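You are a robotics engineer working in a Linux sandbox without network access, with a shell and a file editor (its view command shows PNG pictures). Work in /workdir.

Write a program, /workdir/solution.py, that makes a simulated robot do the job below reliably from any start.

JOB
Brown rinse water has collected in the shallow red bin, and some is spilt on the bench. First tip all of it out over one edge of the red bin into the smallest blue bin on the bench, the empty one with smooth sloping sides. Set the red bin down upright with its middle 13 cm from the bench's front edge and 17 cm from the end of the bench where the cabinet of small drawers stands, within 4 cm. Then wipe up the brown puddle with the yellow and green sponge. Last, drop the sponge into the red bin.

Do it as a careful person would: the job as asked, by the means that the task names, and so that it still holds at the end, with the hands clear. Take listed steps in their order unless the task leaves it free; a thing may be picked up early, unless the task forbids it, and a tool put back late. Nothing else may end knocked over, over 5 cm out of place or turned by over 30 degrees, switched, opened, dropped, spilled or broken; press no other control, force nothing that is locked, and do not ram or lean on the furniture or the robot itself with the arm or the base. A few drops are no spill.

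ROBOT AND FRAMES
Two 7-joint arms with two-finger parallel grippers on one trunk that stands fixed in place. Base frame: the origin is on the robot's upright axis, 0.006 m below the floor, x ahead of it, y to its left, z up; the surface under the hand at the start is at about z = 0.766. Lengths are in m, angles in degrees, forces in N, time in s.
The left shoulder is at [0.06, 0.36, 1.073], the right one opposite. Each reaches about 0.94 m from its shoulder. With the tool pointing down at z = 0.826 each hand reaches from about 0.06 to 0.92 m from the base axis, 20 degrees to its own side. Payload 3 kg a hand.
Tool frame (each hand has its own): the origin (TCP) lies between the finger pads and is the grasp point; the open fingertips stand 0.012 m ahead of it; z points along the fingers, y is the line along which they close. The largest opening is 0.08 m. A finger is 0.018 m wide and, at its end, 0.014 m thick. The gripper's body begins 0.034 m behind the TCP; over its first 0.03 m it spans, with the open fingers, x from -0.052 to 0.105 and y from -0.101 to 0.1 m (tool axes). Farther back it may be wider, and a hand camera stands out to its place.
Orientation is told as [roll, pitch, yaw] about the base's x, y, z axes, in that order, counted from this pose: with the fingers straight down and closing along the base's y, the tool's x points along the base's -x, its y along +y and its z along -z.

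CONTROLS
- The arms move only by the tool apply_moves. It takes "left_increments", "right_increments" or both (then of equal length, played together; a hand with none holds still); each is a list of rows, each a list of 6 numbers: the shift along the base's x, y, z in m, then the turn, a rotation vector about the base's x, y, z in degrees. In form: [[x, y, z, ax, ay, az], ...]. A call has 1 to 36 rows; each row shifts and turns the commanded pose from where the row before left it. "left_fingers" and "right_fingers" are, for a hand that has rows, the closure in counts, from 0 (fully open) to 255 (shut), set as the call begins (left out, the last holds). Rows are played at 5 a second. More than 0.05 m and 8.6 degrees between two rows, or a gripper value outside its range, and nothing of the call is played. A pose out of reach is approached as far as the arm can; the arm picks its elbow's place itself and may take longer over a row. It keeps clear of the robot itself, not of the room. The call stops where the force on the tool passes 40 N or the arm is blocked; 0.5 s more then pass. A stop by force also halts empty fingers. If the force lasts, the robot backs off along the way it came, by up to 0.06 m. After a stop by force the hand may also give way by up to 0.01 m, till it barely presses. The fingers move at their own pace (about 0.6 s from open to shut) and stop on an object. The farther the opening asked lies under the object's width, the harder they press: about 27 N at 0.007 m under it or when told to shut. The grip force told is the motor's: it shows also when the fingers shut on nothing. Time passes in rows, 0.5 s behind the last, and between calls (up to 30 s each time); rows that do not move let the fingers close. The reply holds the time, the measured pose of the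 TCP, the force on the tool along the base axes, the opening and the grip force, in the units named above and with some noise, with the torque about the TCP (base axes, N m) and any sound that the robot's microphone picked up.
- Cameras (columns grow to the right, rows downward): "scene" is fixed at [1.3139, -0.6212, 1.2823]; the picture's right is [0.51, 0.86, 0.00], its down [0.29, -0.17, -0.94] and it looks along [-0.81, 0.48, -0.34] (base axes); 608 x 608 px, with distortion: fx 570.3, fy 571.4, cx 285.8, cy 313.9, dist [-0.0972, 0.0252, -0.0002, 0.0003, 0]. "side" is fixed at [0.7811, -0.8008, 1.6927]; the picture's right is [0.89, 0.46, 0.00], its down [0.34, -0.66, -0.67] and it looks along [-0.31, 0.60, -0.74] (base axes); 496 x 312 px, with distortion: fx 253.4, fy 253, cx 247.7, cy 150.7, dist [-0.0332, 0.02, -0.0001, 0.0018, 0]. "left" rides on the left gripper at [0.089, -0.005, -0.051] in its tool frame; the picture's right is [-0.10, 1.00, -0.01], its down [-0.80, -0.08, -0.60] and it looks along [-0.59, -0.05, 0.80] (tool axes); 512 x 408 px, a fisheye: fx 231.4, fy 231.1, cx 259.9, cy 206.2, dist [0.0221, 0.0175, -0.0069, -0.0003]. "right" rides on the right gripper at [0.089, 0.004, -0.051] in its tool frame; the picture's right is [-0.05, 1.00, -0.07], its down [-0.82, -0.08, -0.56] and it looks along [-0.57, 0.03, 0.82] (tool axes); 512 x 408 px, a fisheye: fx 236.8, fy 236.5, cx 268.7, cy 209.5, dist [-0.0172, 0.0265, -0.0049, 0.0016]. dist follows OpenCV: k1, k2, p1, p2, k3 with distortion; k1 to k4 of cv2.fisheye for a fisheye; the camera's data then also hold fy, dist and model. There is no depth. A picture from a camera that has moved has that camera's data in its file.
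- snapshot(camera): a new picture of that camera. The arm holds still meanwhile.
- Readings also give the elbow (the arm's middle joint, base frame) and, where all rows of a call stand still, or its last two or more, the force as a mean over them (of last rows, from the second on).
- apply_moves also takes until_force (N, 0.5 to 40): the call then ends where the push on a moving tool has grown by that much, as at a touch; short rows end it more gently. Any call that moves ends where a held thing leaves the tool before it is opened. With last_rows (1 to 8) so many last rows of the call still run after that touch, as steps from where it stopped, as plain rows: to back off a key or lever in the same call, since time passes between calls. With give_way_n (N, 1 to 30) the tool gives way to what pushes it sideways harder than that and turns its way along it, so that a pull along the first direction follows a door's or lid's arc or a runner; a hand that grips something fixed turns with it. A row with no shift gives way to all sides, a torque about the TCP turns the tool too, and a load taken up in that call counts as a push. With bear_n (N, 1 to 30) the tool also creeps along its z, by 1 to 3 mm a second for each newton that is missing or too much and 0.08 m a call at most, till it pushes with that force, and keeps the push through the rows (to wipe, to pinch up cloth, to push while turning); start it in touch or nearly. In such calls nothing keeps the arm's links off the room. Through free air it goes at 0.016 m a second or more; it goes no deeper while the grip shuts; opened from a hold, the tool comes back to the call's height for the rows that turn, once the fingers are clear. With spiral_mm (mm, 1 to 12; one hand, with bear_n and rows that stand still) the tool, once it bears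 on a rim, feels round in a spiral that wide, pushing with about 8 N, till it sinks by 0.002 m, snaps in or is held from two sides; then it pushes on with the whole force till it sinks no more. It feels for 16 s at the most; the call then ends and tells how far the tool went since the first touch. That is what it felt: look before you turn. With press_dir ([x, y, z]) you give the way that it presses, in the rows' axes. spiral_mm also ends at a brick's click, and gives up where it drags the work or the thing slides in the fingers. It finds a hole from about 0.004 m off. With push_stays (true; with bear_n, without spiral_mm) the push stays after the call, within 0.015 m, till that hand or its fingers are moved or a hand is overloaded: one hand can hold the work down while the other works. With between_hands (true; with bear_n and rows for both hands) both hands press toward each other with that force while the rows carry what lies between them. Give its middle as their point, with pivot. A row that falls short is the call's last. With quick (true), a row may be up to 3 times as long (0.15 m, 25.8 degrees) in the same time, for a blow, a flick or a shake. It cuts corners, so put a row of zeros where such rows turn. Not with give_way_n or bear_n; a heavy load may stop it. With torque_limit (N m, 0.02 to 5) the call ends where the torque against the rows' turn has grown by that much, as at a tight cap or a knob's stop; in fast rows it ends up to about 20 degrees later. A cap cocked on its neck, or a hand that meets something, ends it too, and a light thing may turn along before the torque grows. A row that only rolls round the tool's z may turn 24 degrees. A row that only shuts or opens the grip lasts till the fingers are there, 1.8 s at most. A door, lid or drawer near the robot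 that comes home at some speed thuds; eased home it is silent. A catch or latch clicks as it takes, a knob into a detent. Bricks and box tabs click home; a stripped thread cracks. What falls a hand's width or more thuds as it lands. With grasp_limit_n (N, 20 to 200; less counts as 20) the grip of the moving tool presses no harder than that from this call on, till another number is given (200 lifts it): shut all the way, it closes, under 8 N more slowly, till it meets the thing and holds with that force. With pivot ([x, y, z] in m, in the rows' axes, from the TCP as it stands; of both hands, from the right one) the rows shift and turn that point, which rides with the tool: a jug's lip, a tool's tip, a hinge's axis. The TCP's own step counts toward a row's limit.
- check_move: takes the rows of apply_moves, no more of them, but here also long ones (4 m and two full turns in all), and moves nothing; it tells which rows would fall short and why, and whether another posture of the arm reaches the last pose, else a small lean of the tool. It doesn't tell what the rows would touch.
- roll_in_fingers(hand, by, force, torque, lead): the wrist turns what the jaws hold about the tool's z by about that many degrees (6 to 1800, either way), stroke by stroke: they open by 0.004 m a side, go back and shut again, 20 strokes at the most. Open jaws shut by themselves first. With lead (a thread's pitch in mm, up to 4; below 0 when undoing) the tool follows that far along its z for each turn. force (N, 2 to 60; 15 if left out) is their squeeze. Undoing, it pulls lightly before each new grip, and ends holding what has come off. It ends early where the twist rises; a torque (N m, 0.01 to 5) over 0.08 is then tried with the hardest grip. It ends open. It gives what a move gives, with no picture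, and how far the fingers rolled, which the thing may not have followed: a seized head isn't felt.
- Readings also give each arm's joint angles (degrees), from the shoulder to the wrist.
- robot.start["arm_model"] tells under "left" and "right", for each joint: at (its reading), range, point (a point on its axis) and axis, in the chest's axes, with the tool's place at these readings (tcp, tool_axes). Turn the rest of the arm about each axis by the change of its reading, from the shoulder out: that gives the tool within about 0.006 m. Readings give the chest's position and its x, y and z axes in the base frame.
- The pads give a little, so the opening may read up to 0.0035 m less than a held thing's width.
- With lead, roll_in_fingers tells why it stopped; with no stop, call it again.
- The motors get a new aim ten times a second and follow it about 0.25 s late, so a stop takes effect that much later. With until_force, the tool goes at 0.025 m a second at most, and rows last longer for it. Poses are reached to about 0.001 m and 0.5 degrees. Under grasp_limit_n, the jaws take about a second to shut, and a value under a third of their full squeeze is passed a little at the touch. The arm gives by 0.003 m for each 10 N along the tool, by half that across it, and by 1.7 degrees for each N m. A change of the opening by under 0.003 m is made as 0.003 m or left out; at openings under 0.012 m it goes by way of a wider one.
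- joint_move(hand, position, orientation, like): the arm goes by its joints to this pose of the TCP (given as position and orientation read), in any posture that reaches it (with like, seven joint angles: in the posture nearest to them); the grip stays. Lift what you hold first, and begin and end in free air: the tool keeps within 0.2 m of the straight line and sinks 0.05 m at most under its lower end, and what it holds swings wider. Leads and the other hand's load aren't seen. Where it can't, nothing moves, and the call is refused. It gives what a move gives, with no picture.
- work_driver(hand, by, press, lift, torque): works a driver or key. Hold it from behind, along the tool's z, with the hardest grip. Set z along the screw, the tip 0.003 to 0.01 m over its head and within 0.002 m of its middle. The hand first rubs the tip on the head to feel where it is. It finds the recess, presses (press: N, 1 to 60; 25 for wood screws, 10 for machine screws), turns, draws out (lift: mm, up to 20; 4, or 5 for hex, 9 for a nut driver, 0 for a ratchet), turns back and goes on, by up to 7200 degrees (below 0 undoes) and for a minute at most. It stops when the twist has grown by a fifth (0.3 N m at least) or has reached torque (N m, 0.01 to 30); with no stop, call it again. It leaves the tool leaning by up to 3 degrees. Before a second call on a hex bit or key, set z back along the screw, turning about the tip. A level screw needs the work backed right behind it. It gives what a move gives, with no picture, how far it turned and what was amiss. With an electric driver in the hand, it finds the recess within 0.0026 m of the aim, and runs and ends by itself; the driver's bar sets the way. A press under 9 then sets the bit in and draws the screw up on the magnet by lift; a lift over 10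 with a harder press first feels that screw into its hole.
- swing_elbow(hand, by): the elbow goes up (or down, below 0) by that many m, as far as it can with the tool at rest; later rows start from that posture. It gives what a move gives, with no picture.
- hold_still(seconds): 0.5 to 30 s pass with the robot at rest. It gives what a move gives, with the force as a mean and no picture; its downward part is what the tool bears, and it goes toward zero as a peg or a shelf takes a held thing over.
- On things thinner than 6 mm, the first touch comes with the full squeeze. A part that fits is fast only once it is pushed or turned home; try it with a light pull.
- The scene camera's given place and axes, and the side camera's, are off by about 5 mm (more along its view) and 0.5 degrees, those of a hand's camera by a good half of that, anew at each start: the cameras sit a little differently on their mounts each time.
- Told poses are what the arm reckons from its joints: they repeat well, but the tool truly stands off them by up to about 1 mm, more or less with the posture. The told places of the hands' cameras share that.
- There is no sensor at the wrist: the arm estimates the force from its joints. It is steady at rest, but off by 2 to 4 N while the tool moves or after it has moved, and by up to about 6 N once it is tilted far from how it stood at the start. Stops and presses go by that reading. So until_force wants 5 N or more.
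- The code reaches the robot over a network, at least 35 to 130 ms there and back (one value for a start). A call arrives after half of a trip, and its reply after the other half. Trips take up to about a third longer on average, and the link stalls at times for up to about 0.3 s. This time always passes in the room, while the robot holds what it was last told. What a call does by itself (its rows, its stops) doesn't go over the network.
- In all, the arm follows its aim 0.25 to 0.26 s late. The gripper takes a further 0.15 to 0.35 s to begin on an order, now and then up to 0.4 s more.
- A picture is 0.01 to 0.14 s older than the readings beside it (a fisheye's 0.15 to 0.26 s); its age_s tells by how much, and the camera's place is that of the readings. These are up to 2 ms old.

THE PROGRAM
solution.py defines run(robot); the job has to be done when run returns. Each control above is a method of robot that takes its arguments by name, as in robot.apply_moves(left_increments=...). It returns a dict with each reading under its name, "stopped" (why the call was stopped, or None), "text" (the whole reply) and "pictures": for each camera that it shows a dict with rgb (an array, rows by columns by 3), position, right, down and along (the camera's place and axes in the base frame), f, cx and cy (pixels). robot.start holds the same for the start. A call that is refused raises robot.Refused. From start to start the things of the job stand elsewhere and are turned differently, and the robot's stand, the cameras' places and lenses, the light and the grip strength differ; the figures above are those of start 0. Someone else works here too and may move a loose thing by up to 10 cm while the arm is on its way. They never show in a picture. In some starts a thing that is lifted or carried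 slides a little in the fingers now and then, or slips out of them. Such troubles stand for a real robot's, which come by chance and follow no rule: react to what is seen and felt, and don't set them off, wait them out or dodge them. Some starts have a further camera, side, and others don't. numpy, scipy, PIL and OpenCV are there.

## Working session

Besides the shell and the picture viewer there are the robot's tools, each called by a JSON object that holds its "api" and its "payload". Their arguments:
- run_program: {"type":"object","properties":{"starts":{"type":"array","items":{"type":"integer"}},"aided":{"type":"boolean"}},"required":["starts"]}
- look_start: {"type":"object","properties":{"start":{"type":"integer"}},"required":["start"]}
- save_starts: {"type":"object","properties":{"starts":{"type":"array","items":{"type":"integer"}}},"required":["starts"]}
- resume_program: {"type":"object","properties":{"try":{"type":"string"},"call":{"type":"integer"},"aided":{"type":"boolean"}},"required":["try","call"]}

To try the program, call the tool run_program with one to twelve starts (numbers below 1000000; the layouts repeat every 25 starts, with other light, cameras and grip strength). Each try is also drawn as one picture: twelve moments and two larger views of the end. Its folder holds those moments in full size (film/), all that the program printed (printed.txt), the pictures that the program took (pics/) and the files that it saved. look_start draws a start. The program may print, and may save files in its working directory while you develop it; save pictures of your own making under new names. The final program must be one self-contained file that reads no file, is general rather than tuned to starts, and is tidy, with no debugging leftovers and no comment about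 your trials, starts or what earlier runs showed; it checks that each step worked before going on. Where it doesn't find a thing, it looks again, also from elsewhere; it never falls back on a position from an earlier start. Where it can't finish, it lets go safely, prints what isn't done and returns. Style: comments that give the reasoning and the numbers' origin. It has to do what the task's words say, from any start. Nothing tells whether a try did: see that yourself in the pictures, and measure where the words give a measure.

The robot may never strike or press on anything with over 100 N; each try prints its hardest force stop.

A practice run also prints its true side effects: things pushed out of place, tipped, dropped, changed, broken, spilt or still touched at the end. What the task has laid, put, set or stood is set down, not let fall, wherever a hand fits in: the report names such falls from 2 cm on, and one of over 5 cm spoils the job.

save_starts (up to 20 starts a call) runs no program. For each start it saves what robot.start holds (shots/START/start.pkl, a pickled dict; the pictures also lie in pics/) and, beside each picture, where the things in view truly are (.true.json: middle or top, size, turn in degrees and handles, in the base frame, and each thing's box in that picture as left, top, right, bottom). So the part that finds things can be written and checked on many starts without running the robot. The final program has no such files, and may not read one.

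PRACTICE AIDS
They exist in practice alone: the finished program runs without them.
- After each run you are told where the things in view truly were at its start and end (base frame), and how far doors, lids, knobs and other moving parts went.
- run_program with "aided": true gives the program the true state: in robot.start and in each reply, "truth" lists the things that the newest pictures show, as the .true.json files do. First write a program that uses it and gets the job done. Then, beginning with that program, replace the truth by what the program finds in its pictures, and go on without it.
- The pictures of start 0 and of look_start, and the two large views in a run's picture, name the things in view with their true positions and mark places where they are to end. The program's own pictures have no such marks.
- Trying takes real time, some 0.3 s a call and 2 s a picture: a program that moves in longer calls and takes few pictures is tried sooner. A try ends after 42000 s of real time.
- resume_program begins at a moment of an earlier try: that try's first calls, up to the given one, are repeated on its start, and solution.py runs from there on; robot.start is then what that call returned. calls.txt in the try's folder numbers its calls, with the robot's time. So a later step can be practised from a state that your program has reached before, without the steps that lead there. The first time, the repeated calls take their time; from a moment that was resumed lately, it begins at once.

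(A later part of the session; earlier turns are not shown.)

```bash
cd /workdir; sed -n 1,290p dev/p1.py
```

```text
"""Tip the red bin's water into the small blue bin, set the red bin down, wipe up, bin the sponge.

The left hand works with the red bin and the right one with the sponge. Everything is found
with the two hand cameras: they are the best calibrated ones and can be taken close.
Lengths are in m, angles in degrees and forces in N, in the base frame unless said otherwise.
"""
import re
from dataclasses import dataclass

import cv2
import numpy as np
from scipy import ndimage
from scipy.optimize import least_squares
from scipy.spatial.transform import Rotation

X, Y, Z = np.eye(3)
FINGERS_DOWN = np.diag([-1.0, 1.0, -1.0])  # the tool's axes at orientation [0, 0, 0]

# The red bin's place, from the job's words.
FROM_FRONT, FROM_END, PLACE_TOLERANCE = 0.13, 0.17, 0.04

# The things' outer shapes as stacks of rounded rectangles, measured on the things themselves.
# A row is (height, half width along the thing's x, half length along its y, corner radius).
RED_BIN = np.array([[0.003, 0.0614, 0.1416, 0.008],
                    [0.069, 0.0686, 0.1478, 0.016],
                    [0.075, 0.0686, 0.1478, 0.016]])
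BLUE_BIN = np.array([[0.003, 0.076, 0.130, 0.012],
                     [0.060, 0.090, 0.145, 0.012],
                     [0.115, 0.117, 0.169, 0.028],
                     [0.130, 0.117, 0.169, 0.028]])
SPONGE = np.array([[0.001, 0.032, 0.047, 0.008],
                   [0.031, 0.032, 0.047, 0.008]])
# Its upper layer: the green scourer, 0.007 thick, or the yellow foam if it lies on its back.
SPONGE_TOPS = {"green": SPONGE + [[0.023, 0, 0, 0], [0, 0, 0, 0]],
               "yellow": SPONGE + [[0.007, 0, 0, 0], [0, 0, 0, 0]]}
RED_HEIGHT, BLUE_HEIGHT, SPONGE_HEIGHT = RED_BIN[-1, 0], BLUE_BIN[-1, 0], SPONGE[-1, 0]
CRATE_HEIGHT = 0.17  # the two big crates, with the liner in one of them
CRATE_BULGE = 0.022  # by which that liner stands out over the crate's foot

# The robot, from its data sheet.
RIGHT_SHOULDER = np.array([0.06, -0.36, 1.073])
FULL_OPENING = 0.08
FINGERTIP = 0.012  # ahead of the TCP
PALM = 0.034  # behind the TCP
OPEN_FINGERTIPS = np.array([[x, y, FINGERTIP] for x in (-0.01, 0.01) for y in (-0.055, 0.055)])
# Round the underside of the palm, with the camera's stalk on one side and a block on the other.
HAND_OUTLINE = np.array([[x, side * y, -PALM] for side in (1, -1) for x, y in (
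    (0.105, 0.02), (0.075, 0.02), (0.045, 0.025), (0.032, 0.05), (0.032, 0.075), (0.03, 0.102), (0, 0.102),
    (-0.03, 0.102), (-0.032, 0.075), (-0.032, 0.05), (-0.052, 0.025), (-0.052, 0))])


class Setback(Exception):
    """A step did not work out; the text says what was seen or felt."""


# ------------------------------------------------------------------------------------ geometry

def turn(axis, degrees):
    axis = np.asarray(axis, float)
    return Rotation.from_rotvec(axis / np.linalg.norm(axis) * degrees, degrees=True).as_matrix()


def box_distance(points, half, radius=0.0):
    """Signed distance of 2-d points from a rounded rectangle about the origin."""
    over = np.abs(points) - half + np.expand_dims(radius, -1)
    return np.linalg.norm(np.maximum(over, 0), axis=-1) + np.minimum(over.max(-1), 0) - radius


def grid(xs, ys, z=0.0):
    x, y = np.meshgrid(xs, ys, indexing="ij")
    return np.stack([x, y, np.full(x.shape, z)], -1)


@dataclass
class Pose:
    """A frame. A thing's origin is the middle of its foot; the bench's is its front corner at the
    cabinet's end, with x toward the back and y off that end."""
    at: np.ndarray
    axes: np.ndarray

    def to_base(self, points):
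        return self.at + np.asarray(points) @ self.axes.T

    def to_local(self, points):
        return (np.asarray(points) - self.at) @ self.axes

    def __matmul__(self, other):
        return Pose(self.to_base(other.at), self.axes @ other.axes)

    def inverse(self):
        return Pose(-self.at @ self.axes, self.axes.T)

    def shifted(self, by):
        return Pose(self.at + by, self.axes)

    def at_height(self, z):
        return self.shifted(Z * (z - self.at[2]))

    def step_to(self, other):
        """Shift and rotation vector that lead to the other pose, as one row of apply_moves."""
        spin = Rotation.from_matrix(other.axes @ self.axes.T).as_rotvec(degrees=True)
        return np.r_[other.at - self.at, spin]

    def stepped(self, row):
        spin = Rotation.from_rotvec(row[3:], degrees=True).as_matrix()
        return Pose(self.at + row[:3], spin @ self.axes)

    @property
    def yaw(self):
        return np.degrees(np.arctan2(-self.axes[0, 1], self.axes[1, 1]))

    @property
    def tilt(self):
        return np.degrees(np.arccos(np.clip(self.axes[2, 2], -1, 1)))


def upright(at, yaw=0.0):
    return Pose(np.array(at, float), turn(Z, yaw))


def hand_down(at, yaw=0.0, pitch=0.0):
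    """The tool pointing down; a positive pitch brings its camera's view nearer to the vertical."""
    return Pose(np.array(at, float), turn(Z, yaw) @ turn(Y, pitch) @ FINGERS_DOWN)


def apart(a, b):
    return np.linalg.norm(a.at[:2] - b.at[:2])


# -------------------------------------------------------------------------------------- seeing

def sample(image, pixels):
    if image.dtype == bool:
        return sample(image.astype(np.float32), pixels) > 0.5
    return cv2.remap(image, pixels.astype(np.float32), None, cv2.INTER_LINEAR)


def blobs(mask, least):
    """The mask's connected parts of at least so many cells, holes filled, the largest first."""
    labels, _ = ndimage.label(ndimage.binary_opening(mask))
    sizes = np.bincount(labels.ravel())[1:]
    return [ndimage.binary_fill_holes(labels == i + 1)
            for i in np.argsort(-sizes)[:5] if sizes[i] >= least]


class View:
    """A picture of a hand's fisheye camera, with its geometry and colour measures."""

    def __init__(self, picture, tool, opening):
        self.tool = tool
        axes = np.column_stack([picture["right"], picture["down"], picture["along"]])
        self.camera = Pose(np.array(picture["position"], float), axes)
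        self.focal = np.array([picture["f"], picture["fy"]])
        self.centre = np.array([picture["cx"], picture["cy"]])
        self.lens = np.r_[np.asarray(picture["dist"])[::-1], 1.0]
        self.rgb = cv2.GaussianBlur(np.asarray(picture["rgb"], np.float32), (0, 0), 0.8)
        # Logs of colour ratios hardly change with light and shade; the 8 calms dark grain.
        logs = np.log(self.rgb + 8)
        self.redness = logs[..., 0] - logs[..., 1]
        self.blueness = logs[..., 2] - logs[..., 1]
        self.clear = self._clear_of_hand(opening)
        # As (redness, blueness) the bench is about (-0.25, -0.1), the floor (0, -0.1), red
        # plastic (1, -0.1) and blue plastic (-0.45, 0.5). The limits lie midway.
        self.red = self.redness > 0.45
        self.blue = self.blueness - self.redness > 0.55

    def _bend(self, angle):
        return np.polyval(self.lens, np.minimum(angle, 1.3) ** 2)  # holds only inside the picture

    def pixels(self, points):
        local = self.camera.to_local(points)
        off_axis = np.linalg.norm(local[..., :2], axis=-1, keepdims=True) + 1e-12
        angle = np.arctan2(off_axis, local[..., 2:])
        return self.centre + self.focal * local[..., :2] / off_axis * angle * self._bend(angle)

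    def rays(self, pixels):
        flat = (pixels - self.centre) / self.focal
        angle = bent = np.linalg.norm(flat, axis=-1, keepdims=True) + 1e-12
        for _ in range(8):
            angle = bent / self._bend(angle)
        return np.concatenate([flat / bent * np.sin(angle), np.cos(angle)], -1) @ self.camera.axes.T

    def on_plane(self, rays, z):
        reach = (z - self.camera.at[2]) / np.minimum(rays[..., 2:], -0.05)
        return self.camera.at + reach * rays

    def _clear_of_hand(self, opening):
        """The pixels inside the lens's circle (1.13 rad) that neither palm nor fingers cover."""
        rows, columns = self.redness.shape
        rays = self.rays(np.stack(np.meshgrid(np.arange(1.5, columns, 4), np.arange(1.5, rows, 4)), -1))
        clear = rays @ self.camera.axes[:, 2] > np.cos(1.07)
        rays, eye = rays @ self.tool.axes, self.tool.to_local(self.camera.at)
        clear &= rays[..., 2] > np.tan(np.radians(20)) * np.abs(rays[..., 0])  # the palm's edge
        for z in np.linspace(-0.03, FINGERTIP + 0.004, 16):  # slices of the fingers, 5 mm to spare
            hit = eye + rays * (z - eye[2]) / np.maximum(rays[..., 2:], 1e-3)
            behind_pad = np.abs(hit[..., 1]) - opening / 2
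            clear &= (np.abs(hit[..., 0]) > 0.015) | (behind_pad < -0.004) | (behind_pad > 0.025 - 0.3 * z)
        clear[[0, -1]] = clear[:, [0, -1]] = False
        return cv2.resize(clear.astype(np.uint8), (columns, rows), interpolation=cv2.INTER_NEAREST) > 0

    def outline(self, blob, convex=True):
        """Rays that graze a blob's edge, placed where the colour has changed by half, so that
        neither blur nor the blob's own threshold makes the thing look larger or smaller."""
        found, _ = cv2.findContours(blob.astype(np.uint8), cv2.RETR_EXTERNAL, cv2.CHAIN_APPROX_NONE)
        line = ndimage.gaussian_filter1d(max(found, key=len)[:, 0].astype(float), 2, axis=0, mode="wrap")
        along = np.roll(line, -2, 0) - np.roll(line, 2, 0)
        across = along[:, ::-1] * [1, -1] / (np.linalg.norm(along, axis=1, keepdims=True) + 1e-9)
        line, across = line[::3], across[::3]
        steps = np.arange(-3.5, 3.6, 0.5)
        probes = line[:, None] + steps[:, None] * across[:, None]
        colours = sample(self.rgb, probes)
        colours = colours - colours[:, -1:]
        share = (colours * colours[:, :1]).sum(-1) / ((colours[:, :1] ** 2).sum(-1) + 1e-9)
        shift = steps[0] + 0.5 * (np.clip(share, 0, 1).sum(1) - 0.5)
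        rays = self.rays(line + shift[:, None] * across)
        keep = sample(self.clear, probes).all(1)
        if convex:  # then a bay in the outline is a label or a glint
            local = rays @ self.camera.axes
            flat = np.float32(local[:, :2] / local[:, 2:] * self.focal)
            hull = cv2.convexHull(flat)
            depth = np.array([cv2.pointPolygonTest(hull, point.tolist(), True) for point in flat])
            keep &= depth * local[:, 2] ** 2 < 6
        return rays[keep]

    def against_bench(self, bench):
        """Redness and blueness less those of the bench, which takes the colour cast out."""
        near = bench.to_local(self.camera.at)[1] + np.arange(-0.3, 0.3, 0.01)
        pixels = self.pixels(bench.to_base(grid(np.arange(0.01, 0.26, 0.01), np.minimum(near, -0.01))))
        bare = sample(self.clear & ~self.blue & (self.redness < -0.05), pixels)
        if not bare.any():
            raise Setback("the bench is out of the camera's sight")
        return [ndimage.gaussian_filter(measure, 1) - np.median(sample(measure, pixels)[bare])
                for measure in (self.redness, self.blueness)]


@dataclass
class Sighting:
    view: View
    rays: np.ndarray  # along a thing's outline

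    def seen_from(self, pose, mount):
        """The camera's place and the rays in that frame. mount is the camera's error on its bracket:
        a shift and a small turn (rad) in tool axes."""
        tool = self.view.tool.axes
        return (pose.to_local(self.view.camera.at + tool @ mount[:3]),
                (self.rays + np.cross(tool @ mount[3:], self.rays)) @ pose.axes)


def passes(shape, pose, sighting, mount):
    """How far outside each level of the shape each ray passes, and how many pixels a metre is there."""
    eye, rays = sighting.seen_from(pose, mount)
    steep = np.maximum(-rays[:, 2:], 0.05)
    reach = np.maximum(eye[2] - shape[:, 0], 0.005) / steep
    beside = box_distance(eye[:2] + reach[..., None] * rays[:, None, :2], shape[:, 1:3], shape[:, 3])
    return beside, sighting.view.focal[0] * np.sqrt(steep) / reach


def misses(shape, pose, sighting, mount):
    """By how many pixels each ray passes outside the shape (below 0: cuts into it)."""
    beside, scale = passes(shape, pose, sighting, mount)
    return (beside * scale).min(1)


MOUNT_ERROR = np.array([0.003] * 3 + [0.005] * 3)  # what the hand cameras' data may be off by


@dataclass
class Fit:
    pose: Pose
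    mount: np.ndarray
    share: float  # of the outline that lies within 2.5 pixels of the shape, in the worst picture

    def agrees(self, shape, sighting):
        """Whether a look from just above shows the thing's edges within 8 mm of where they should be."""
        if sighting is None:
            return False
        beside, _ = passes(shape, self.pose, sighting, self.mount)
        return np.mean(np.abs(beside.min(1)) < 0.008) > 0.85


def fit_shape(shape, sightings, guess):
    """Fit an upright shape to its outlines in pictures of one camera. The camera's mounting error
    is fitted too: it turns with the hand and the thing doesn't, so turned views tell them apart."""
    scale = np.r_[0.1, 0.1, 0.001, 30.0, MOUNT_ERROR]  # what x, y, z, yaw and the mount may be off by

    def unpack(values):
        values = values * scale
        return upright(guess.at + values[:3], guess.yaw + values[3]), values[4:]

    def residuals(values, slack):
```

```bash
cd /workdir; sed -n 290,540p dev/p1.py
```

```text
    def residuals(values, slack):
        pose, mount = unpack(values)
        off = np.concatenate([misses(shape, pose, each, mount) for each in sightings])
        # Cauchy loss: parts of an outline belong to labels, glints or neighbours. Neighbouring
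        # edge points share their errors, so each counts as if it were good to 2 pixels only.
        return np.r_[np.sign(off) * slack * np.sqrt(np.log1p((off / slack) ** 2)) / 2, values]

    values = np.zeros(len(scale))
    for slack in (6.0, 1.5):
        values = least_squares(residuals, values, args=(slack,), max_nfev=20, ftol=1e-4).x
    pose, mount = unpack(values)
    share = min(np.mean(np.abs(misses(shape, pose, each, mount)) < 2.5) for each in sightings)
    return Fit(upright(pose.at, (pose.yaw + 90) % 180 - 90), mount, share)


def sight(view, mask, shape, bench_z):
    """The blob of the mask that has the given shape, as (Sighting, Fit), or None."""
    height, half = shape[-1, 0], shape[-1, 1:3]
    for blob in blobs(mask, 150):
        rays = view.outline(blob)
        if len(rays) < 15:
            continue
        points = view.on_plane(rays, bench_z + height)[:, :2]
        middle, sides, angle = cv2.minAreaRect(points.astype(np.float32))
        size = np.sort(sides) / (2 * half)
        if size.min() < 0.55 or size.max() > 2.2:  # part may be hidden, or side faces add to it
            continue
        sighting = Sighting(view, rays)
        guess = upright([*middle, bench_z], angle + 90 * (sides[0] > sides[1]))
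        fit = fit_shape(shape, [sighting], guess)
        if fit.share > 0.65 and abs(fit.pose.at[2] - bench_z) < 0.01:
            return sighting, fit
    return None


def red_outline(view):
    """The red bin from so close that it overfills the picture."""
    found = blobs(view.red, 10000)
    rays = view.outline(found[0]) if found else []
    return Sighting(view, rays) if len(rays) > 30 else None


def covers(view, shape, pose, points):
    """By how many pixels the points appear outside the shape's outline (below 0: within it)."""
    rays = points.reshape(-1, 3) - view.camera.at
    rays /= np.linalg.norm(rays, axis=1, keepdims=True)
    return misses(shape, pose, Sighting(view, rays), np.zeros(6)).reshape(points.shape[:-1])


def shows_red_bin_at(view, pose):
    """Whether the red bin, which a hand may partly hide, shows within its expected outline and not
    beside it. A shift of about 0.02 is noticed."""
    points = pose.to_base(grid(np.arange(-0.2, 0.2, 0.005), np.arange(-0.28, 0.28, 0.005), RED_HEIGHT))
    red = ndimage.binary_opening(sample(view.red, view.pixels(points)))
    found, beside = blobs(red, 400), covers(view, RED_BIN, pose, points)
    return bool(found) and np.mean(beside[found[0]] > 6) < 0.02


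def shows_same_red(before, after):
    """Whether the red bin has kept its place in the picture of the hand that holds it. Sliding down, it
    looks smaller: by 1.5 % after 0.005, by over 10 % when it hangs at the fingertips."""
    was, now = ndimage.binary_fill_holes(before.red), ndimage.binary_fill_holes(after.red)
    return ndimage.binary_opening(was & ~now, iterations=2).sum() < 0.05 * was.sum()


def sponge_mask(view, bench, top):
    """Against the bench the scourer is (-0.2, -0.23) and the foam (0.45, -0.7). They are kept apart,
    since a narrow strip of foam beside the scourer looks like the puddle."""
    redder, bluer = view.against_bench(bench)
    if top == "yellow":
        return (redder > 0.2) & (bluer < -0.4) & ~view.red
    return (redder < -0.04) & (bluer < -0.06) & (redder + bluer < -0.19)


def sight_sponge(view, bench, top):
    return sight(view, sponge_mask(view, bench, top), SPONGE_TOPS[top], bench.at[2])


def sponge_outline(view, bench, top):
    """The sponge from just above it: only the half nearer the camera, as the other one turns grey."""
    found = blobs(sponge_mask(view, bench, top), 2000)
    rays = view.outline(found[0]) if found else np.empty((0, 3))
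    rays = rays[view.tool.to_local(view.on_plane(rays, bench.at[2] + SPONGE_HEIGHT))[:, 0] > 0.018]
    return Sighting(view, rays) if len(rays) > 30 else None


SCORES = []#DEV
def find_blue_bin(view, bench):
    """The blue bin of the small size, or None. In a picture it runs into the crate behind it, so only
    its front and ends are asked to border on other colours. It has to show whole, lest half a crate be
    taken for it."""
    blue = ndimage.binary_fill_holes(view.blue)
    cell = 0.005
    cells = bench.to_base(grid(np.arange(-0.2, 0.5, cell), np.arange(-1.3, 0.05, cell), BLUE_HEIGHT))
    pixels = view.pixels(cells)
    plan = np.float32(sample(view.clear & ~view.red, pixels) * np.where(sample(blue, pixels), 1, -1))
    span = np.arange(-60, 61) * cell
    near = upright(view.camera.at, bench.yaw).at_height(bench.at[2])  # for the perspective
    patch = near.to_base(grid(span, span, BLUE_HEIGHT))
    best = (0.0, None)
    for yaw in range(-40, 41, 4):
        pose = near @ upright([0, 0, 0], yaw)
        beside = covers(view, BLUE_BIN, pose, patch)
        inside = beside < 0
        edge = inside & (beside > -10)
        around = ~inside & (beside < 10) & (pose.to_local(patch)[..., 0] < 0.05)
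        pattern = np.float32(inside / inside.sum() + edge / edge.sum() - 2 * around / around.sum()) / 4
        scores = cv2.filter2D(plan, -1, pattern, borderType=cv2.BORDER_CONSTANT)
        peak = np.unravel_index(scores.argmax(), scores.shape)
        if scores[peak] > best[0]:
            best = (scores[peak], upright(cells[peak] - Z * BLUE_HEIGHT, pose.yaw))
    score, guess = best
    SCORES.append(round(float(score), 2))#DEV
    if score < 0.76:  # 1 is a perfect match; a corner of a bigger crate gives up to 0.7
        return None
    rays = np.concatenate([view.outline(blob, convex=False) for blob in blobs(blue, 1000)])
    rays = rays[np.abs(covers(view, BLUE_BIN, guess, view.camera.at + rays)) < 10]
    if len(rays) < 30:
        return None
    fit = fit_shape(BLUE_BIN, [Sighting(view, rays)], guess)
    return fit.pose if fit.share > 0.65 else None


def shows_blue_corner(view, pose):
    """Whether the blue bin's front right corner, which the red bin above it leaves in sight, is where
    the pose has it. A shift of about 0.03 is noticed."""
    cell = 0.005
    points = pose.to_base(grid(np.arange(-0.22, -0.04, cell), np.arange(-0.32, -0.05, cell), BLUE_HEIGHT))
    beside, pixels = covers(view, BLUE_BIN, pose, points), view.pixels(points)
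    telling = sample(view.clear & ~view.red, pixels) & (np.abs(beside) > 6)
    wrong = ndimage.binary_opening(telling & (sample(view.blue, pixels) != (beside < 0)))
    return wrong.sum() * cell ** 2 < 3e-4 and (telling & (beside < 0)).sum() * cell ** 2 > 20e-4


def shows_water_in(view, blue_bin):
    """Whether brown water lies in the blue bin: so shallow, it hides the floor's blue in patches."""
    floor = grid(np.arange(-0.06, 0.061, 0.004), np.arange(-0.11, 0.111, 0.004), 0.005)
    return np.mean(~sample(view.blue, view.pixels(blue_bin.to_base(floor)))) > 0.03


def find_bench(views, bench_z):
    """The bench's frame, from the lines where its green meets the grey floor, or None.
    The cabinet of drawers stands at the end on the robot's left."""
    cell = 0.004
    cells = grid(np.arange(0.2, 1.15, cell), np.arange(-0.9, 0.95, cell), bench_z)
    fronts, ends = [], []
    for view in views:
        pixels = view.pixels(cells)
        plain = view.clear & (view.redness < 0.2) & (np.abs(view.blueness - view.redness - 0.05) < 0.35)
        near = np.linalg.norm((cells - view.camera.at)[..., :2], axis=-1) < 0.55
        plain = ndimage.binary_erosion(sample(plain, pixels) & near, iterations=4)
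        redness = ndimage.gaussian_filter(sample(view.redness, pixels), 1)
        for found, axis, inward in ((fronts, 0, 2), (ends, 1, -2)):
            inner, outer = np.roll(redness, -inward, axis), np.roll(redness, inward, axis)
            step = outer - inner  # about 0.2 at the edge, 0.1 where the bench glares
            crest = step == ndimage.maximum_filter1d(step, 5, axis)
            found.append(cells[plain & crest & (step > 0.07) & (inner < -0.05)])
    fronts, ends = np.concatenate(fronts), np.concatenate(ends)

    def lengths_in_line(offsets):
        """For each offset, the length of edge that was seen within 6 mm of it."""
        ordered = np.sort(offsets)
        return cell * (np.searchsorted(ordered, offsets + 0.006) - np.searchsorted(ordered, offsets - 0.006))

    if min(len(fronts), len(ends)) < 25:
        return None
    offsets = max((fronts @ turn(Z, yaw)[:, 0] for yaw in np.arange(-20, 20.1, 0.5)),
                  key=lambda each: lengths_in_line(each).max())
    edge = fronts[np.abs(offsets - offsets[lengths_in_line(offsets).argmax()]) < 0.01]
    if np.ptp(edge[:, 1]) < 0.5:
        return None
    slope, x_at_axis = np.polyfit(edge[:, 1], edge[:, 0], 1)
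    front = upright([x_at_axis, 0, bench_z], -np.degrees(np.arctan(slope)))
    back, along, _ = front.to_local(ends).T
    along = along[(back > 0) & (back < 0.6)]
    lengths = lengths_in_line(along)
    # The grey scale's side makes such a line as well, but the front edge runs on past that one.
    lines = along[lengths > max(0.12, 0.4 * lengths.max(initial=0))]
    if not len(lines) or cell * np.sum(front.to_local(edge)[:, 1] > lines.max() + 0.02) > 0.1:
        return None
    return front @ upright([0, np.median(lines[lines > lines.max() - 0.015]), 0])


def find_bare_spot(view, bench):
    """A point of the bench's front strip near the camera where the hand can go down: nothing within 0.05
    of the fingers and no bin within 0.14, which is more than the palm and the camera stand out. Or None."""
    cell = 0.005
    cells = grid(np.arange(0.015, 0.35, cell), np.arange(-1.6, -0.02, cell))
    points = bench.to_base(cells)
    pixels = view.pixels(points)
    redder, bluer = view.against_bench(bench)
    bare = view.clear & (np.abs(redder) < 0.13) & (np.abs(bluer) < 0.1)
    free = ((ndimage.distance_transform_edt(sample(bare, pixels)) * cell > 0.05)
            & (ndimage.distance_transform_edt(~sample(view.blue | view.red, pixels)) * cell > 0.14)
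            & (np.abs(cells[..., 0] - 0.1) < 0.05) & (cells[..., 1] < -0.1))
    if not free.any():
        return None
    return min(points[free], key=lambda point: np.linalg.norm(point - view.camera.at))


def find_brown(view, bench, sponge, faintest):
    """Patches of brown water, the largest first, each as points in the bench's frame. Against the
    bench a puddle is (0.11, -0.2); faintest is the share of that contrast which still counts."""
    cell = 0.002
    under = bench.to_local(view.camera.at)[1]
    cells = grid(np.arange(0.012, 0.3, cell), np.arange(under - 0.3, under + 0.3, cell))
    points = bench.to_base(cells)
    redder, bluer = view.against_bench(bench)
    brown = (redder - bluer > 0.31 * faintest) & (bluer < -0.12 * faintest) & (redder > 0) & ~view.red
    plan = sample(brown & view.clear, view.pixels(points))
    if sponge is not None:
        plan &= covers(view, SPONGE + [0, 0.012, 0.012, 0], sponge, points) > 2  # squeezed, it bulges
    plan = ndimage.binary_closing(ndimage.binary_opening(plan), iterations=4)  # bridges glints
    return [cells[blob] for blob in blobs(plan, 0.5e-4 / cell ** 2)]


class Clutter:
    """What stands on the bench around a place, from a picture taken above it. Seen from there, each
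    thing covers its own foot and the bench behind it, so bench that shows is free all the way up."""
    CELL = 0.004

    def __init__(self, view, bench, blue_bin):
        self.blue_bin = blue_bin
        self.corner = Pose(bench.to_base([-0.2, bench.to_local(view.camera.at)[1] - 0.45, 0]), bench.axes)
        points = self.corner.to_base(grid(np.arange(0, 0.75, self.CELL), np.arange(0, 0.9, self.CELL)))
        pixels = view.pixels(points)
        known = sample(view.clear, pixels) & (bench.to_local(points)[..., 0] > 0.02)
        known &= covers(view, BLUE_BIN, blue_bin, points) > 5
        # The opening takes out ring gauges (0.03 wide) that mirror a crate's blue.
        crates = ndimage.binary_opening(known & sample(view.blue, pixels), iterations=5)
        redder, bluer = view.against_bench(bench)
        metal = ndimage.binary_opening(known & sample((bluer > 0.03) & (redder + bluer > 0.17), pixels))
        self.crates = ndimage.distance_transform_edt(~crates) * self.CELL
        self.low_things = ndimage.distance_transform_edt(~metal) * self.CELL

    def _least(self, distances, points):
        index = np.round(self.corner.to_local(points).reshape(-1, 3)[:, :2] / self.CELL).astype(int)
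        return distances[tuple(np.clip(index, 0, np.array(distances.shape) - 1).T)].min()

    def room_for_hand(self, tool):
        """The gap between a hand that works at bench level and the bins, which are taller."""
        points = tool.to_base(HAND_OUTLINE)
        to_rim = box_distance(self.blue_bin.to_local(points)[:, :2], BLUE_BIN[-1, 1:3], BLUE_BIN[-1, 3])
        return min(to_rim.min(), self._least(self.crates, points) - CRATE_BULGE)

    def room_on_bench(self, points):
        return self._least(self.low_things, points)
```

```bash
cd /workdir; cat dev/dbg.py dev/dry.py dev/kin.py dev/stands.py dev/summ.py dev/resid.py dev/vw.py; ls runs shots
```

```text
# ---- development logging (not part of the final program)
import pickle as _pk, time as _tm, traceback as _tb, sys as _sys
_real_run = run
_LOG = open('log.txt', 'w'); _VIEWS = []; _T = {}
def _log(*a): print(*a, file=_LOG, flush=True)
def _ps(p): return None if p is None else f"{p.at.round(4).tolist()} yaw {p.yaw:.1f} tilt {p.tilt:.1f}"
class _Proxy:
    def __init__(s, r): s.r = r; s.start = r.start; s.Refused = r.Refused; s.n = 0
    def __getattr__(s, name):
        def call(**kw):
            _t0 = _tm.time(); rep = getattr(s.r, name)(**kw); s.n += 1; s.took = _tm.time() - _t0
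            h = kw.get('camera') or kw.get('hand') or ('right' if 'right_increments' in kw else 'left')
            who = '>'.join(f.name.replace('_red_bin','').replace('_sponge','S') for f in _tb.extract_stack()[:-1] if f.name in vars(Job) and f.name not in ('attempt','empty_and_place_red_bin','look_from','carry','bring_sponge'))
            if name == 'check_move': _log(s.n, who, 'check', rep['text'][:120]); return rep
            if name == 'snapshot': _log(s.n, who, 'snap', h, 'view', len(_VIEWS))
            else:
                extra = {k: v for k, v in rep.items() if k not in s.start and not any(w in k for w in ('allow', 'mean', 'truth', 'stopped'))}
                _log(s.n, f"t={rep['time_s']} ({s.took:.0f})", who, h[0], rep[h+'_position'], rep[h+'_orientation'], 'F', rep[h+'_wrist_force'], 'w', rep[h+'_width'], 'g', rep[h+'_finger_force'], 'q', [round(q) for q in rep[h+'_joint angles']], 'STOP '+rep['stopped'][:150] if rep['stopped'] else '', 'EXTRA %s' % extra if extra else '')
            if name == 'snapshot':
                for t in rep.get('truth') or []:
                    if t['name'] in ('red reject bin', 'small blue parts bin', 'sponge'):
                        v = (t['centre'], t.get('yaw'), t.get('tilt'))
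                        if _T.get(t['name']) != v: _log('      TRUE', t['name'], *v)
                        _T[t['name']] = v
                s.truth = rep.get('truth'); s.pic = rep['pictures']
            return rep
        return call
def _wrap(name, fmt):
    f = globals()[name]
    def g(*a, **k):
        r = f(*a, **k); _log('   ', name, None if r is None else fmt(r)); return r
    globals()[name] = g
_wrap('fit_shape', lambda r: f"{_ps(r.pose)} share {r.share:.2f}")
_wrap('find_bench', _ps); _wrap('find_blue_bin', lambda r: (_ps(r), globals().get('SCORES')))
_wrap('find_brown', lambda r: [(len(p), p.min(0)[:2].round(3).tolist(), p.max(0)[:2].round(3).tolist()) for p in r])
_look = Arm.look
def _look2(self):
    v = _look(self); _VIEWS.append((self.robot.n, self.robot.pic[self.side], self.side, (self.pose.at, self.pose.axes), self.opening, self.robot.truth)); return v
Arm.look = _look2
def run(robot):
    t0 = _tm.time()
    try: _real_run(_Proxy(robot))
    finally:
        _pk.dump(_VIEWS, open('views.pkl', 'wb')); _log('real', round(_tm.time() - t0))

# practice without pouring; ends as soon as the water is stirred (that is slow to simulate)
class _Stop(BaseException): pass
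Job.tip = lambda *a, **k: None
shows_water_in = lambda *a: True
_play0 = Arm._play
def _play1(self, rows, **o):
    r = _play0(self, rows, **o)
    if self.robot.took > 10 + 0.8 * len(rows) and self.side == 'left':
        print('WOKEN at call', self.robot.n, self.pose.at.round(3), self.opening, r and r[:60]); raise _Stop
    return r
Arm._play = _play1
_grip0 = Arm.grip
def _grip1(self, o, **k):
    if o == FULL_OPENING and self.side == 'right' and self.pose.at[1] > 0.1: raise _Stop
    _grip0(self, o, **k)
Arm.grip = _grip1
_run0 = _real_run
def _real_run(robot):
    try: _run0(robot)
    except _Stop: pass
import numpy as np, pickle, sys
sys.path.insert(0,'dev')
from lib0 import *
from scipy.optimize import least_squares
s=pickle.load(open('shots/0/start.pkl','rb'))
def fk(h,q):
    m=s['arm_model'][h]; R=np.eye(3); t=np.zeros(3); pts=[]
    for p,a,q0,qi in zip(m['point'],m['axis'],m['at'],q):
        p=np.array(p); pts.append(R@p+t+[0,0,1.073])
        Ri=rot(a,qi-q0); t=R@(p-Ri@p)+t; R=R@Ri
    return R@np.array(m['tcp'])+t+[0,0,1.073], R@np.array(m['tool_axes']).T, pts
def ik(h,p,R,q0):
    def f(q):
        a,B,_=fk(h,q); return np.r_[(a-p)*1000,Rot.from_matrix(B@R.T).as_rotvec(degrees=True)*5,(q-q0)*0.02, q[2]*0.02]
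    r=least_squares(f,q0); return r.x
if __name__=='__main__':
  for name,yaw0,yaw1,side in [('camdown',-90,-90,1),('camdown -45',-90,-45,1),('camup',90,90,-1),('camup70',90,70,-1),('camup turn',-90,-220,-1)]:
    q=np.array(s['left_joint angles']); print(name)
    for y in np.linspace(0,yaw0,5): q=ik('left',np.array([0.5,0.35,1.0]),down(y),q)
    for k in np.linspace(0,1,6): q=ik('left',np.array([0.5,0.35-0.45*k,1.0]),down(yaw0+(yaw1-yaw0)*k),q)
    for t in range(0,121,15):
        R=down(yaw1); R=R@rot(Y,-side*t)
        q=ik('left',np.array([0.48,-0.1,1.02]),R,q); print(t,q.round(),R[:,2].round(2),(R[:,0]*side).round(2),fk('left',q)[2][5].round(2))
import json,glob,os,numpy as np,pickle
R={}
for p in glob.glob('/workdir/shots/*'):
    n=int(os.path.basename(p)); T={}
    for f in glob.glob(p+'/**/*.true.json',recursive=True):
        j=json.load(open(f)); j=j if isinstance(j,list) else j.get('things',j)
        for t in j: T[t['name']]=t
    b=T.get('packing bench front'); 
    if b: R[n]=np.r_[b['top'][:2],b['yaw']]
    else: print('no bench',n)
same=0
for n in sorted(R):
    d=R[n]-R.get(n%25,np.nan)
    if n>=25:
        if np.abs(d).max()<.002: same+=1
        else: print(n,n%25,R[n],d.round(3))
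print('same',same)
exec(open('/workdir/dev/vw.py').read())
import glob,os,re
for path in sorted(glob.glob('/workdir/runs/%s*'%sys.argv[1])):
    run=os.path.basename(path); D=load(run); out=[]; seen={}
    for i,d in enumerate(D):
        tool=Pose(*d[3])
        for t in d[5] or []:
            if t['name']=='sponge' and d[2]=='right' and d[4]<.05: out.append('S'+str((tool.to_local(t['centre'])*1000).round().astype(int).tolist()))
            elif t['name'] in ('sponge','red reject bin','small blue parts bin') and t['centre'][2]<.85:
                p=seen.get(t['name']); seen[t['name']]=np.array(t['centre'])
                if p is not None and abs(p-t['centre']).max()>.004: out.append(f"{t['name'][:3]}@{i}")
            if t['name']=='red reject bin' and t['centre'][2]>.85: out.append(f"tilt{t['tilt']}")
    t=next(t for d in D for t in d[5] or [] if t['name']=='packing bench front'); B=upright(t['top'],t['yaw']+90)@upright([-.13,.975,0])
    print(run,' '.join(out),'place',(B.to_local(seen['red reject bin'])[:2]*100).round(1))
exec(open('/workdir/dev/vw.py').read())
import glob,os
ims=[]
for path in sorted(sum((glob.glob('/workdir/runs/%s*'%a) for a in sys.argv[1:]),[])):
    run=os.path.basename(path); D=load(run)
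    line=[l for l in open(path+'/log.txt') if 'find_bench [' in l][-1]; B=upright(eval(line[line.index('['):line.index(']')+1]),float(line.split('yaw')[1].split()[0]))
    V=[mk(d) for d in D if d[2]=='right' and .02<d[4]<.05 and d[3][0][1]<-.1]
    if not V: continue
    P=find_brown(V[0],B,None,.4); P=min(P,key=lambda p:p[:,1].mean()); m=P.mean(0)
    inner=m+(P-m)*.7; outer=m+(P-m)/np.linalg.norm(P-m+1e-9,axis=1,keepdims=True)*.05; outer=outer[outer[:,1]<m[1]+.03]
    out=[]
    for v in V:
        f=lambda pts: np.log(np.median(sample(v.rgb,v.pixels(B.to_base(pts))[None]),axis=(0,1)))
        d=f(inner)-f(outer); out.append(f"L{d[1]:+.3f} brown {d[0]-d[2]:+.3f} |")
        pl=sample(v.rgb,v.pixels(B.to_base(grid(np.arange(-.08,.08,.001),np.arange(-.08,.08,.001))+m)))
        ims.append(np.clip(128+(pl-np.median(pl,axis=(0,1)))*3,0,255))
    print(run,*out)
show(ims,10)
import pickle, sys, numpy as np, cv2
sys.path.insert(0,'/workdir/dev')
exec(open('/workdir/dev/p1.py').read()); exec(open('/workdir/dev/p2.py').read())
from mont import mont
from PIL import Image
def load(run):
    D=pickle.load(open(f'/workdir/runs/{run}/views.pkl','rb'))
    return D
def mk(d):
    v=View(d[1],Pose(*d[3]),d[4]); v.raw=np.asarray(d[1]['rgb']).copy(); v.truth=d[5]; return v
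def tr(v,name):
    return next((t for t in v.truth or [] if t['name']==name),None)
def dots(im,px,c=(255,255,0)):
    for p in np.asarray(px).reshape(-1,2):
        if abs(p).max()<2000: cv2.circle(im,(int(round(p[0])),int(round(p[1]))),1,c,-1)
def ring(shape,pose):
    pts=[]
    for h,a,b,r in shape[[0,-1]]:
        t=np.linspace(-1,1,25)
        for s in(-1,1): pts+= [[s*a,u*b,h] for u in t]+[[u*a,s*b,h] for u in t]
    return pose.to_base(np.array(pts))
def show(ims,cols=3,scale=1.0,f='/tmp/o.png'): Image.fromarray(mont([np.uint8(i) for i in ims],cols,scale)).save(f)
runs:
002_start0
003_start0
004_start0
005_start0
006_start12
006_start27
006_start28
006_start29
006_start31
006_start32
006_start35
006_start36
007_start1
007_start10
007_start11
007_start12
007_start2
007_start3
007_start4
007_start5
007_start6
007_start7
007_start8
007_start9
008_start1
008_start4
009_start1
009_start10
009_start4
010_start50
010_start52
010_start53
010_start54
010_start55
010_start56
010_start57
010_start58
010_start59
010_start60
010_start61
010_start62
011_start52
011_start53
011_start55
011_start59
011_start81
011_start86
012_start111
012_start78
012_start79
012_start84
012_start85
013_start84
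014_start84
015_start84
016_start111
017_start111
018_start100
018_start101
018_start102
018_start103
018_start104
018_start105
018_start106
018_start107
018_start108
018_start109
018_start110
018_start112
019_start100
020_start84
021_start84
022_start84
023_start84
024_start100
024_start84
024_start85
025_start100
025_start105
025_start126
025_start127
025_start128
025_start129
025_start131
025_start132
025_start136
025_start137
025_start84
025_start85

shots:
0
1
10
1000
1001
1002
1004
1005
1006
1008
1009
1011
1012
11
12
128
150
151
152
153
154
155
156
157
158
159
160
161
162
175
176
177
178
179
180
181
2
203
207
210
228
232
235
253
257
260
278
282
285
3
303
328
353
378
4
4003
4007
4010
4028
403
4032
4035
4053
428
453
5
50025
50026
50027
50029
50030
50031
50033
50034
50036
50037
6
7
8
9
900000
900001
900002
900003
900004
900005
900006
900007
900008
900009
900010
900011
900012
```

```bash
cd /workdir; python3 dev/summ.py 025; python3 dev/resid.py 025; ls runs/025_start128 runs/025_start128/film
```

```text
025_start100 tilt1 tilt0 tilt0 tilt0 tilt0 tilt1 red@14 S[1, 0, 16] S[0, 0, 17] spo@22 place [ 11.9 -16.8]
025_start105 tilt0 tilt0 tilt0 tilt0 tilt0 tilt1 red@14 S[0, 0, 17] S[0, -1, 17] spo@22 place [ 12.8 -17.3]
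025_start126 red@7 tilt1 tilt0 tilt0 tilt0 tilt0 tilt0 red@14 S[1, 0, 15] S[1, 0, 16] spo@22 place [ 11.6 -17.5]
025_start127 tilt0 tilt0 tilt0 tilt1 tilt1 tilt0 red@14 S[1, 1, 16] S[1, 0, 16] spo@22 place [ 11.9 -16.9]
025_start128 tilt0 tilt1 tilt1 tilt0 tilt0 tilt0 place [ 15.2 -16.3]
025_start129 tilt1 tilt0 tilt0 tilt0 tilt0 tilt0 red@14 S[-1, 0, 16] S[0, 0, 16] spo@22 place [ 12.7 -17. ]
025_start131 red@7 red@13 tilt1 tilt0 tilt0 tilt0 tilt0 tilt1 tilt1 tilt1 red@22 S[-1, 0, 16] S[-2, -1, 15] spo@30 place [ 11.2 -16.7]
025_start132 tilt0 tilt0 tilt0 tilt0 tilt0 tilt0 red@14 S[-1, 0, 17] S[-1, 0, 17] spo@22 place [ 12.7 -17.1]
025_start136 tilt0 tilt1 tilt1 tilt0 tilt0 tilt1 red@14 S[0, 0, 17] S[1, 0, 16] spo@22 place [ 11.6 -17.6]
025_start137 tilt1 tilt1 tilt1 tilt1 tilt1 tilt1 red@14 S[0, 1, 17] S[0, 0, 17] spo@22 place [ 12.2 -17.1]
025_start84 tilt1 tilt0 tilt0 tilt0 tilt0 tilt0 red@14 S[0, 0, 16] S[1, -1, 15] spo@22 place [ 12.6 -17.1]
025_start85 red@7 tilt1 tilt0 tilt0 tilt1 tilt1 tilt0 red@14 S[0, 0, 17] S[0, 0, 16] spo@22 place [ 11.8 -16.9]
025_start100 L-0.461 brown +0.411 | L-0.134 brown +0.005 |
025_start105 L-0.457 brown +0.324 | L-0.125 brown -0.008 |
025_start126 L-0.335 brown +0.309 | L-0.110 brown -0.012 |
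025_start127 L-0.504 brown +0.376 | L-0.106 brown +0.013 |
025_start129 L-0.343 brown +0.269 | L-0.028 brown -0.010 |
025_start131 L-0.391 brown +0.254 | L-0.066 brown -0.024 |
025_start132 L-0.350 brown +0.404 | L-0.018 brown +0.005 |
025_start136 L-0.410 brown +0.260 | L-0.122 brown -0.006 |
025_start137 L-0.494 brown +0.312 | L-0.120 brown -0.008 |
025_start84 L-0.266 brown +0.413 | L-0.023 brown -0.018 |
025_start85 L-0.433 brown +0.366 | L-0.046 brown -0.028 |
runs/025_start128:
calls.txt
film
film.png
log.txt
pics
printed.txt
solution.py
views.pkl

runs/025_start128/film:
00_0s.png
01_14s.png
02_22s.png
03_33s.png
04_46s.png
05_54s.png
06_69s.png
07_78s.png
08_88s.png
09_99s.png
10_105s.png
11_118s.png
```

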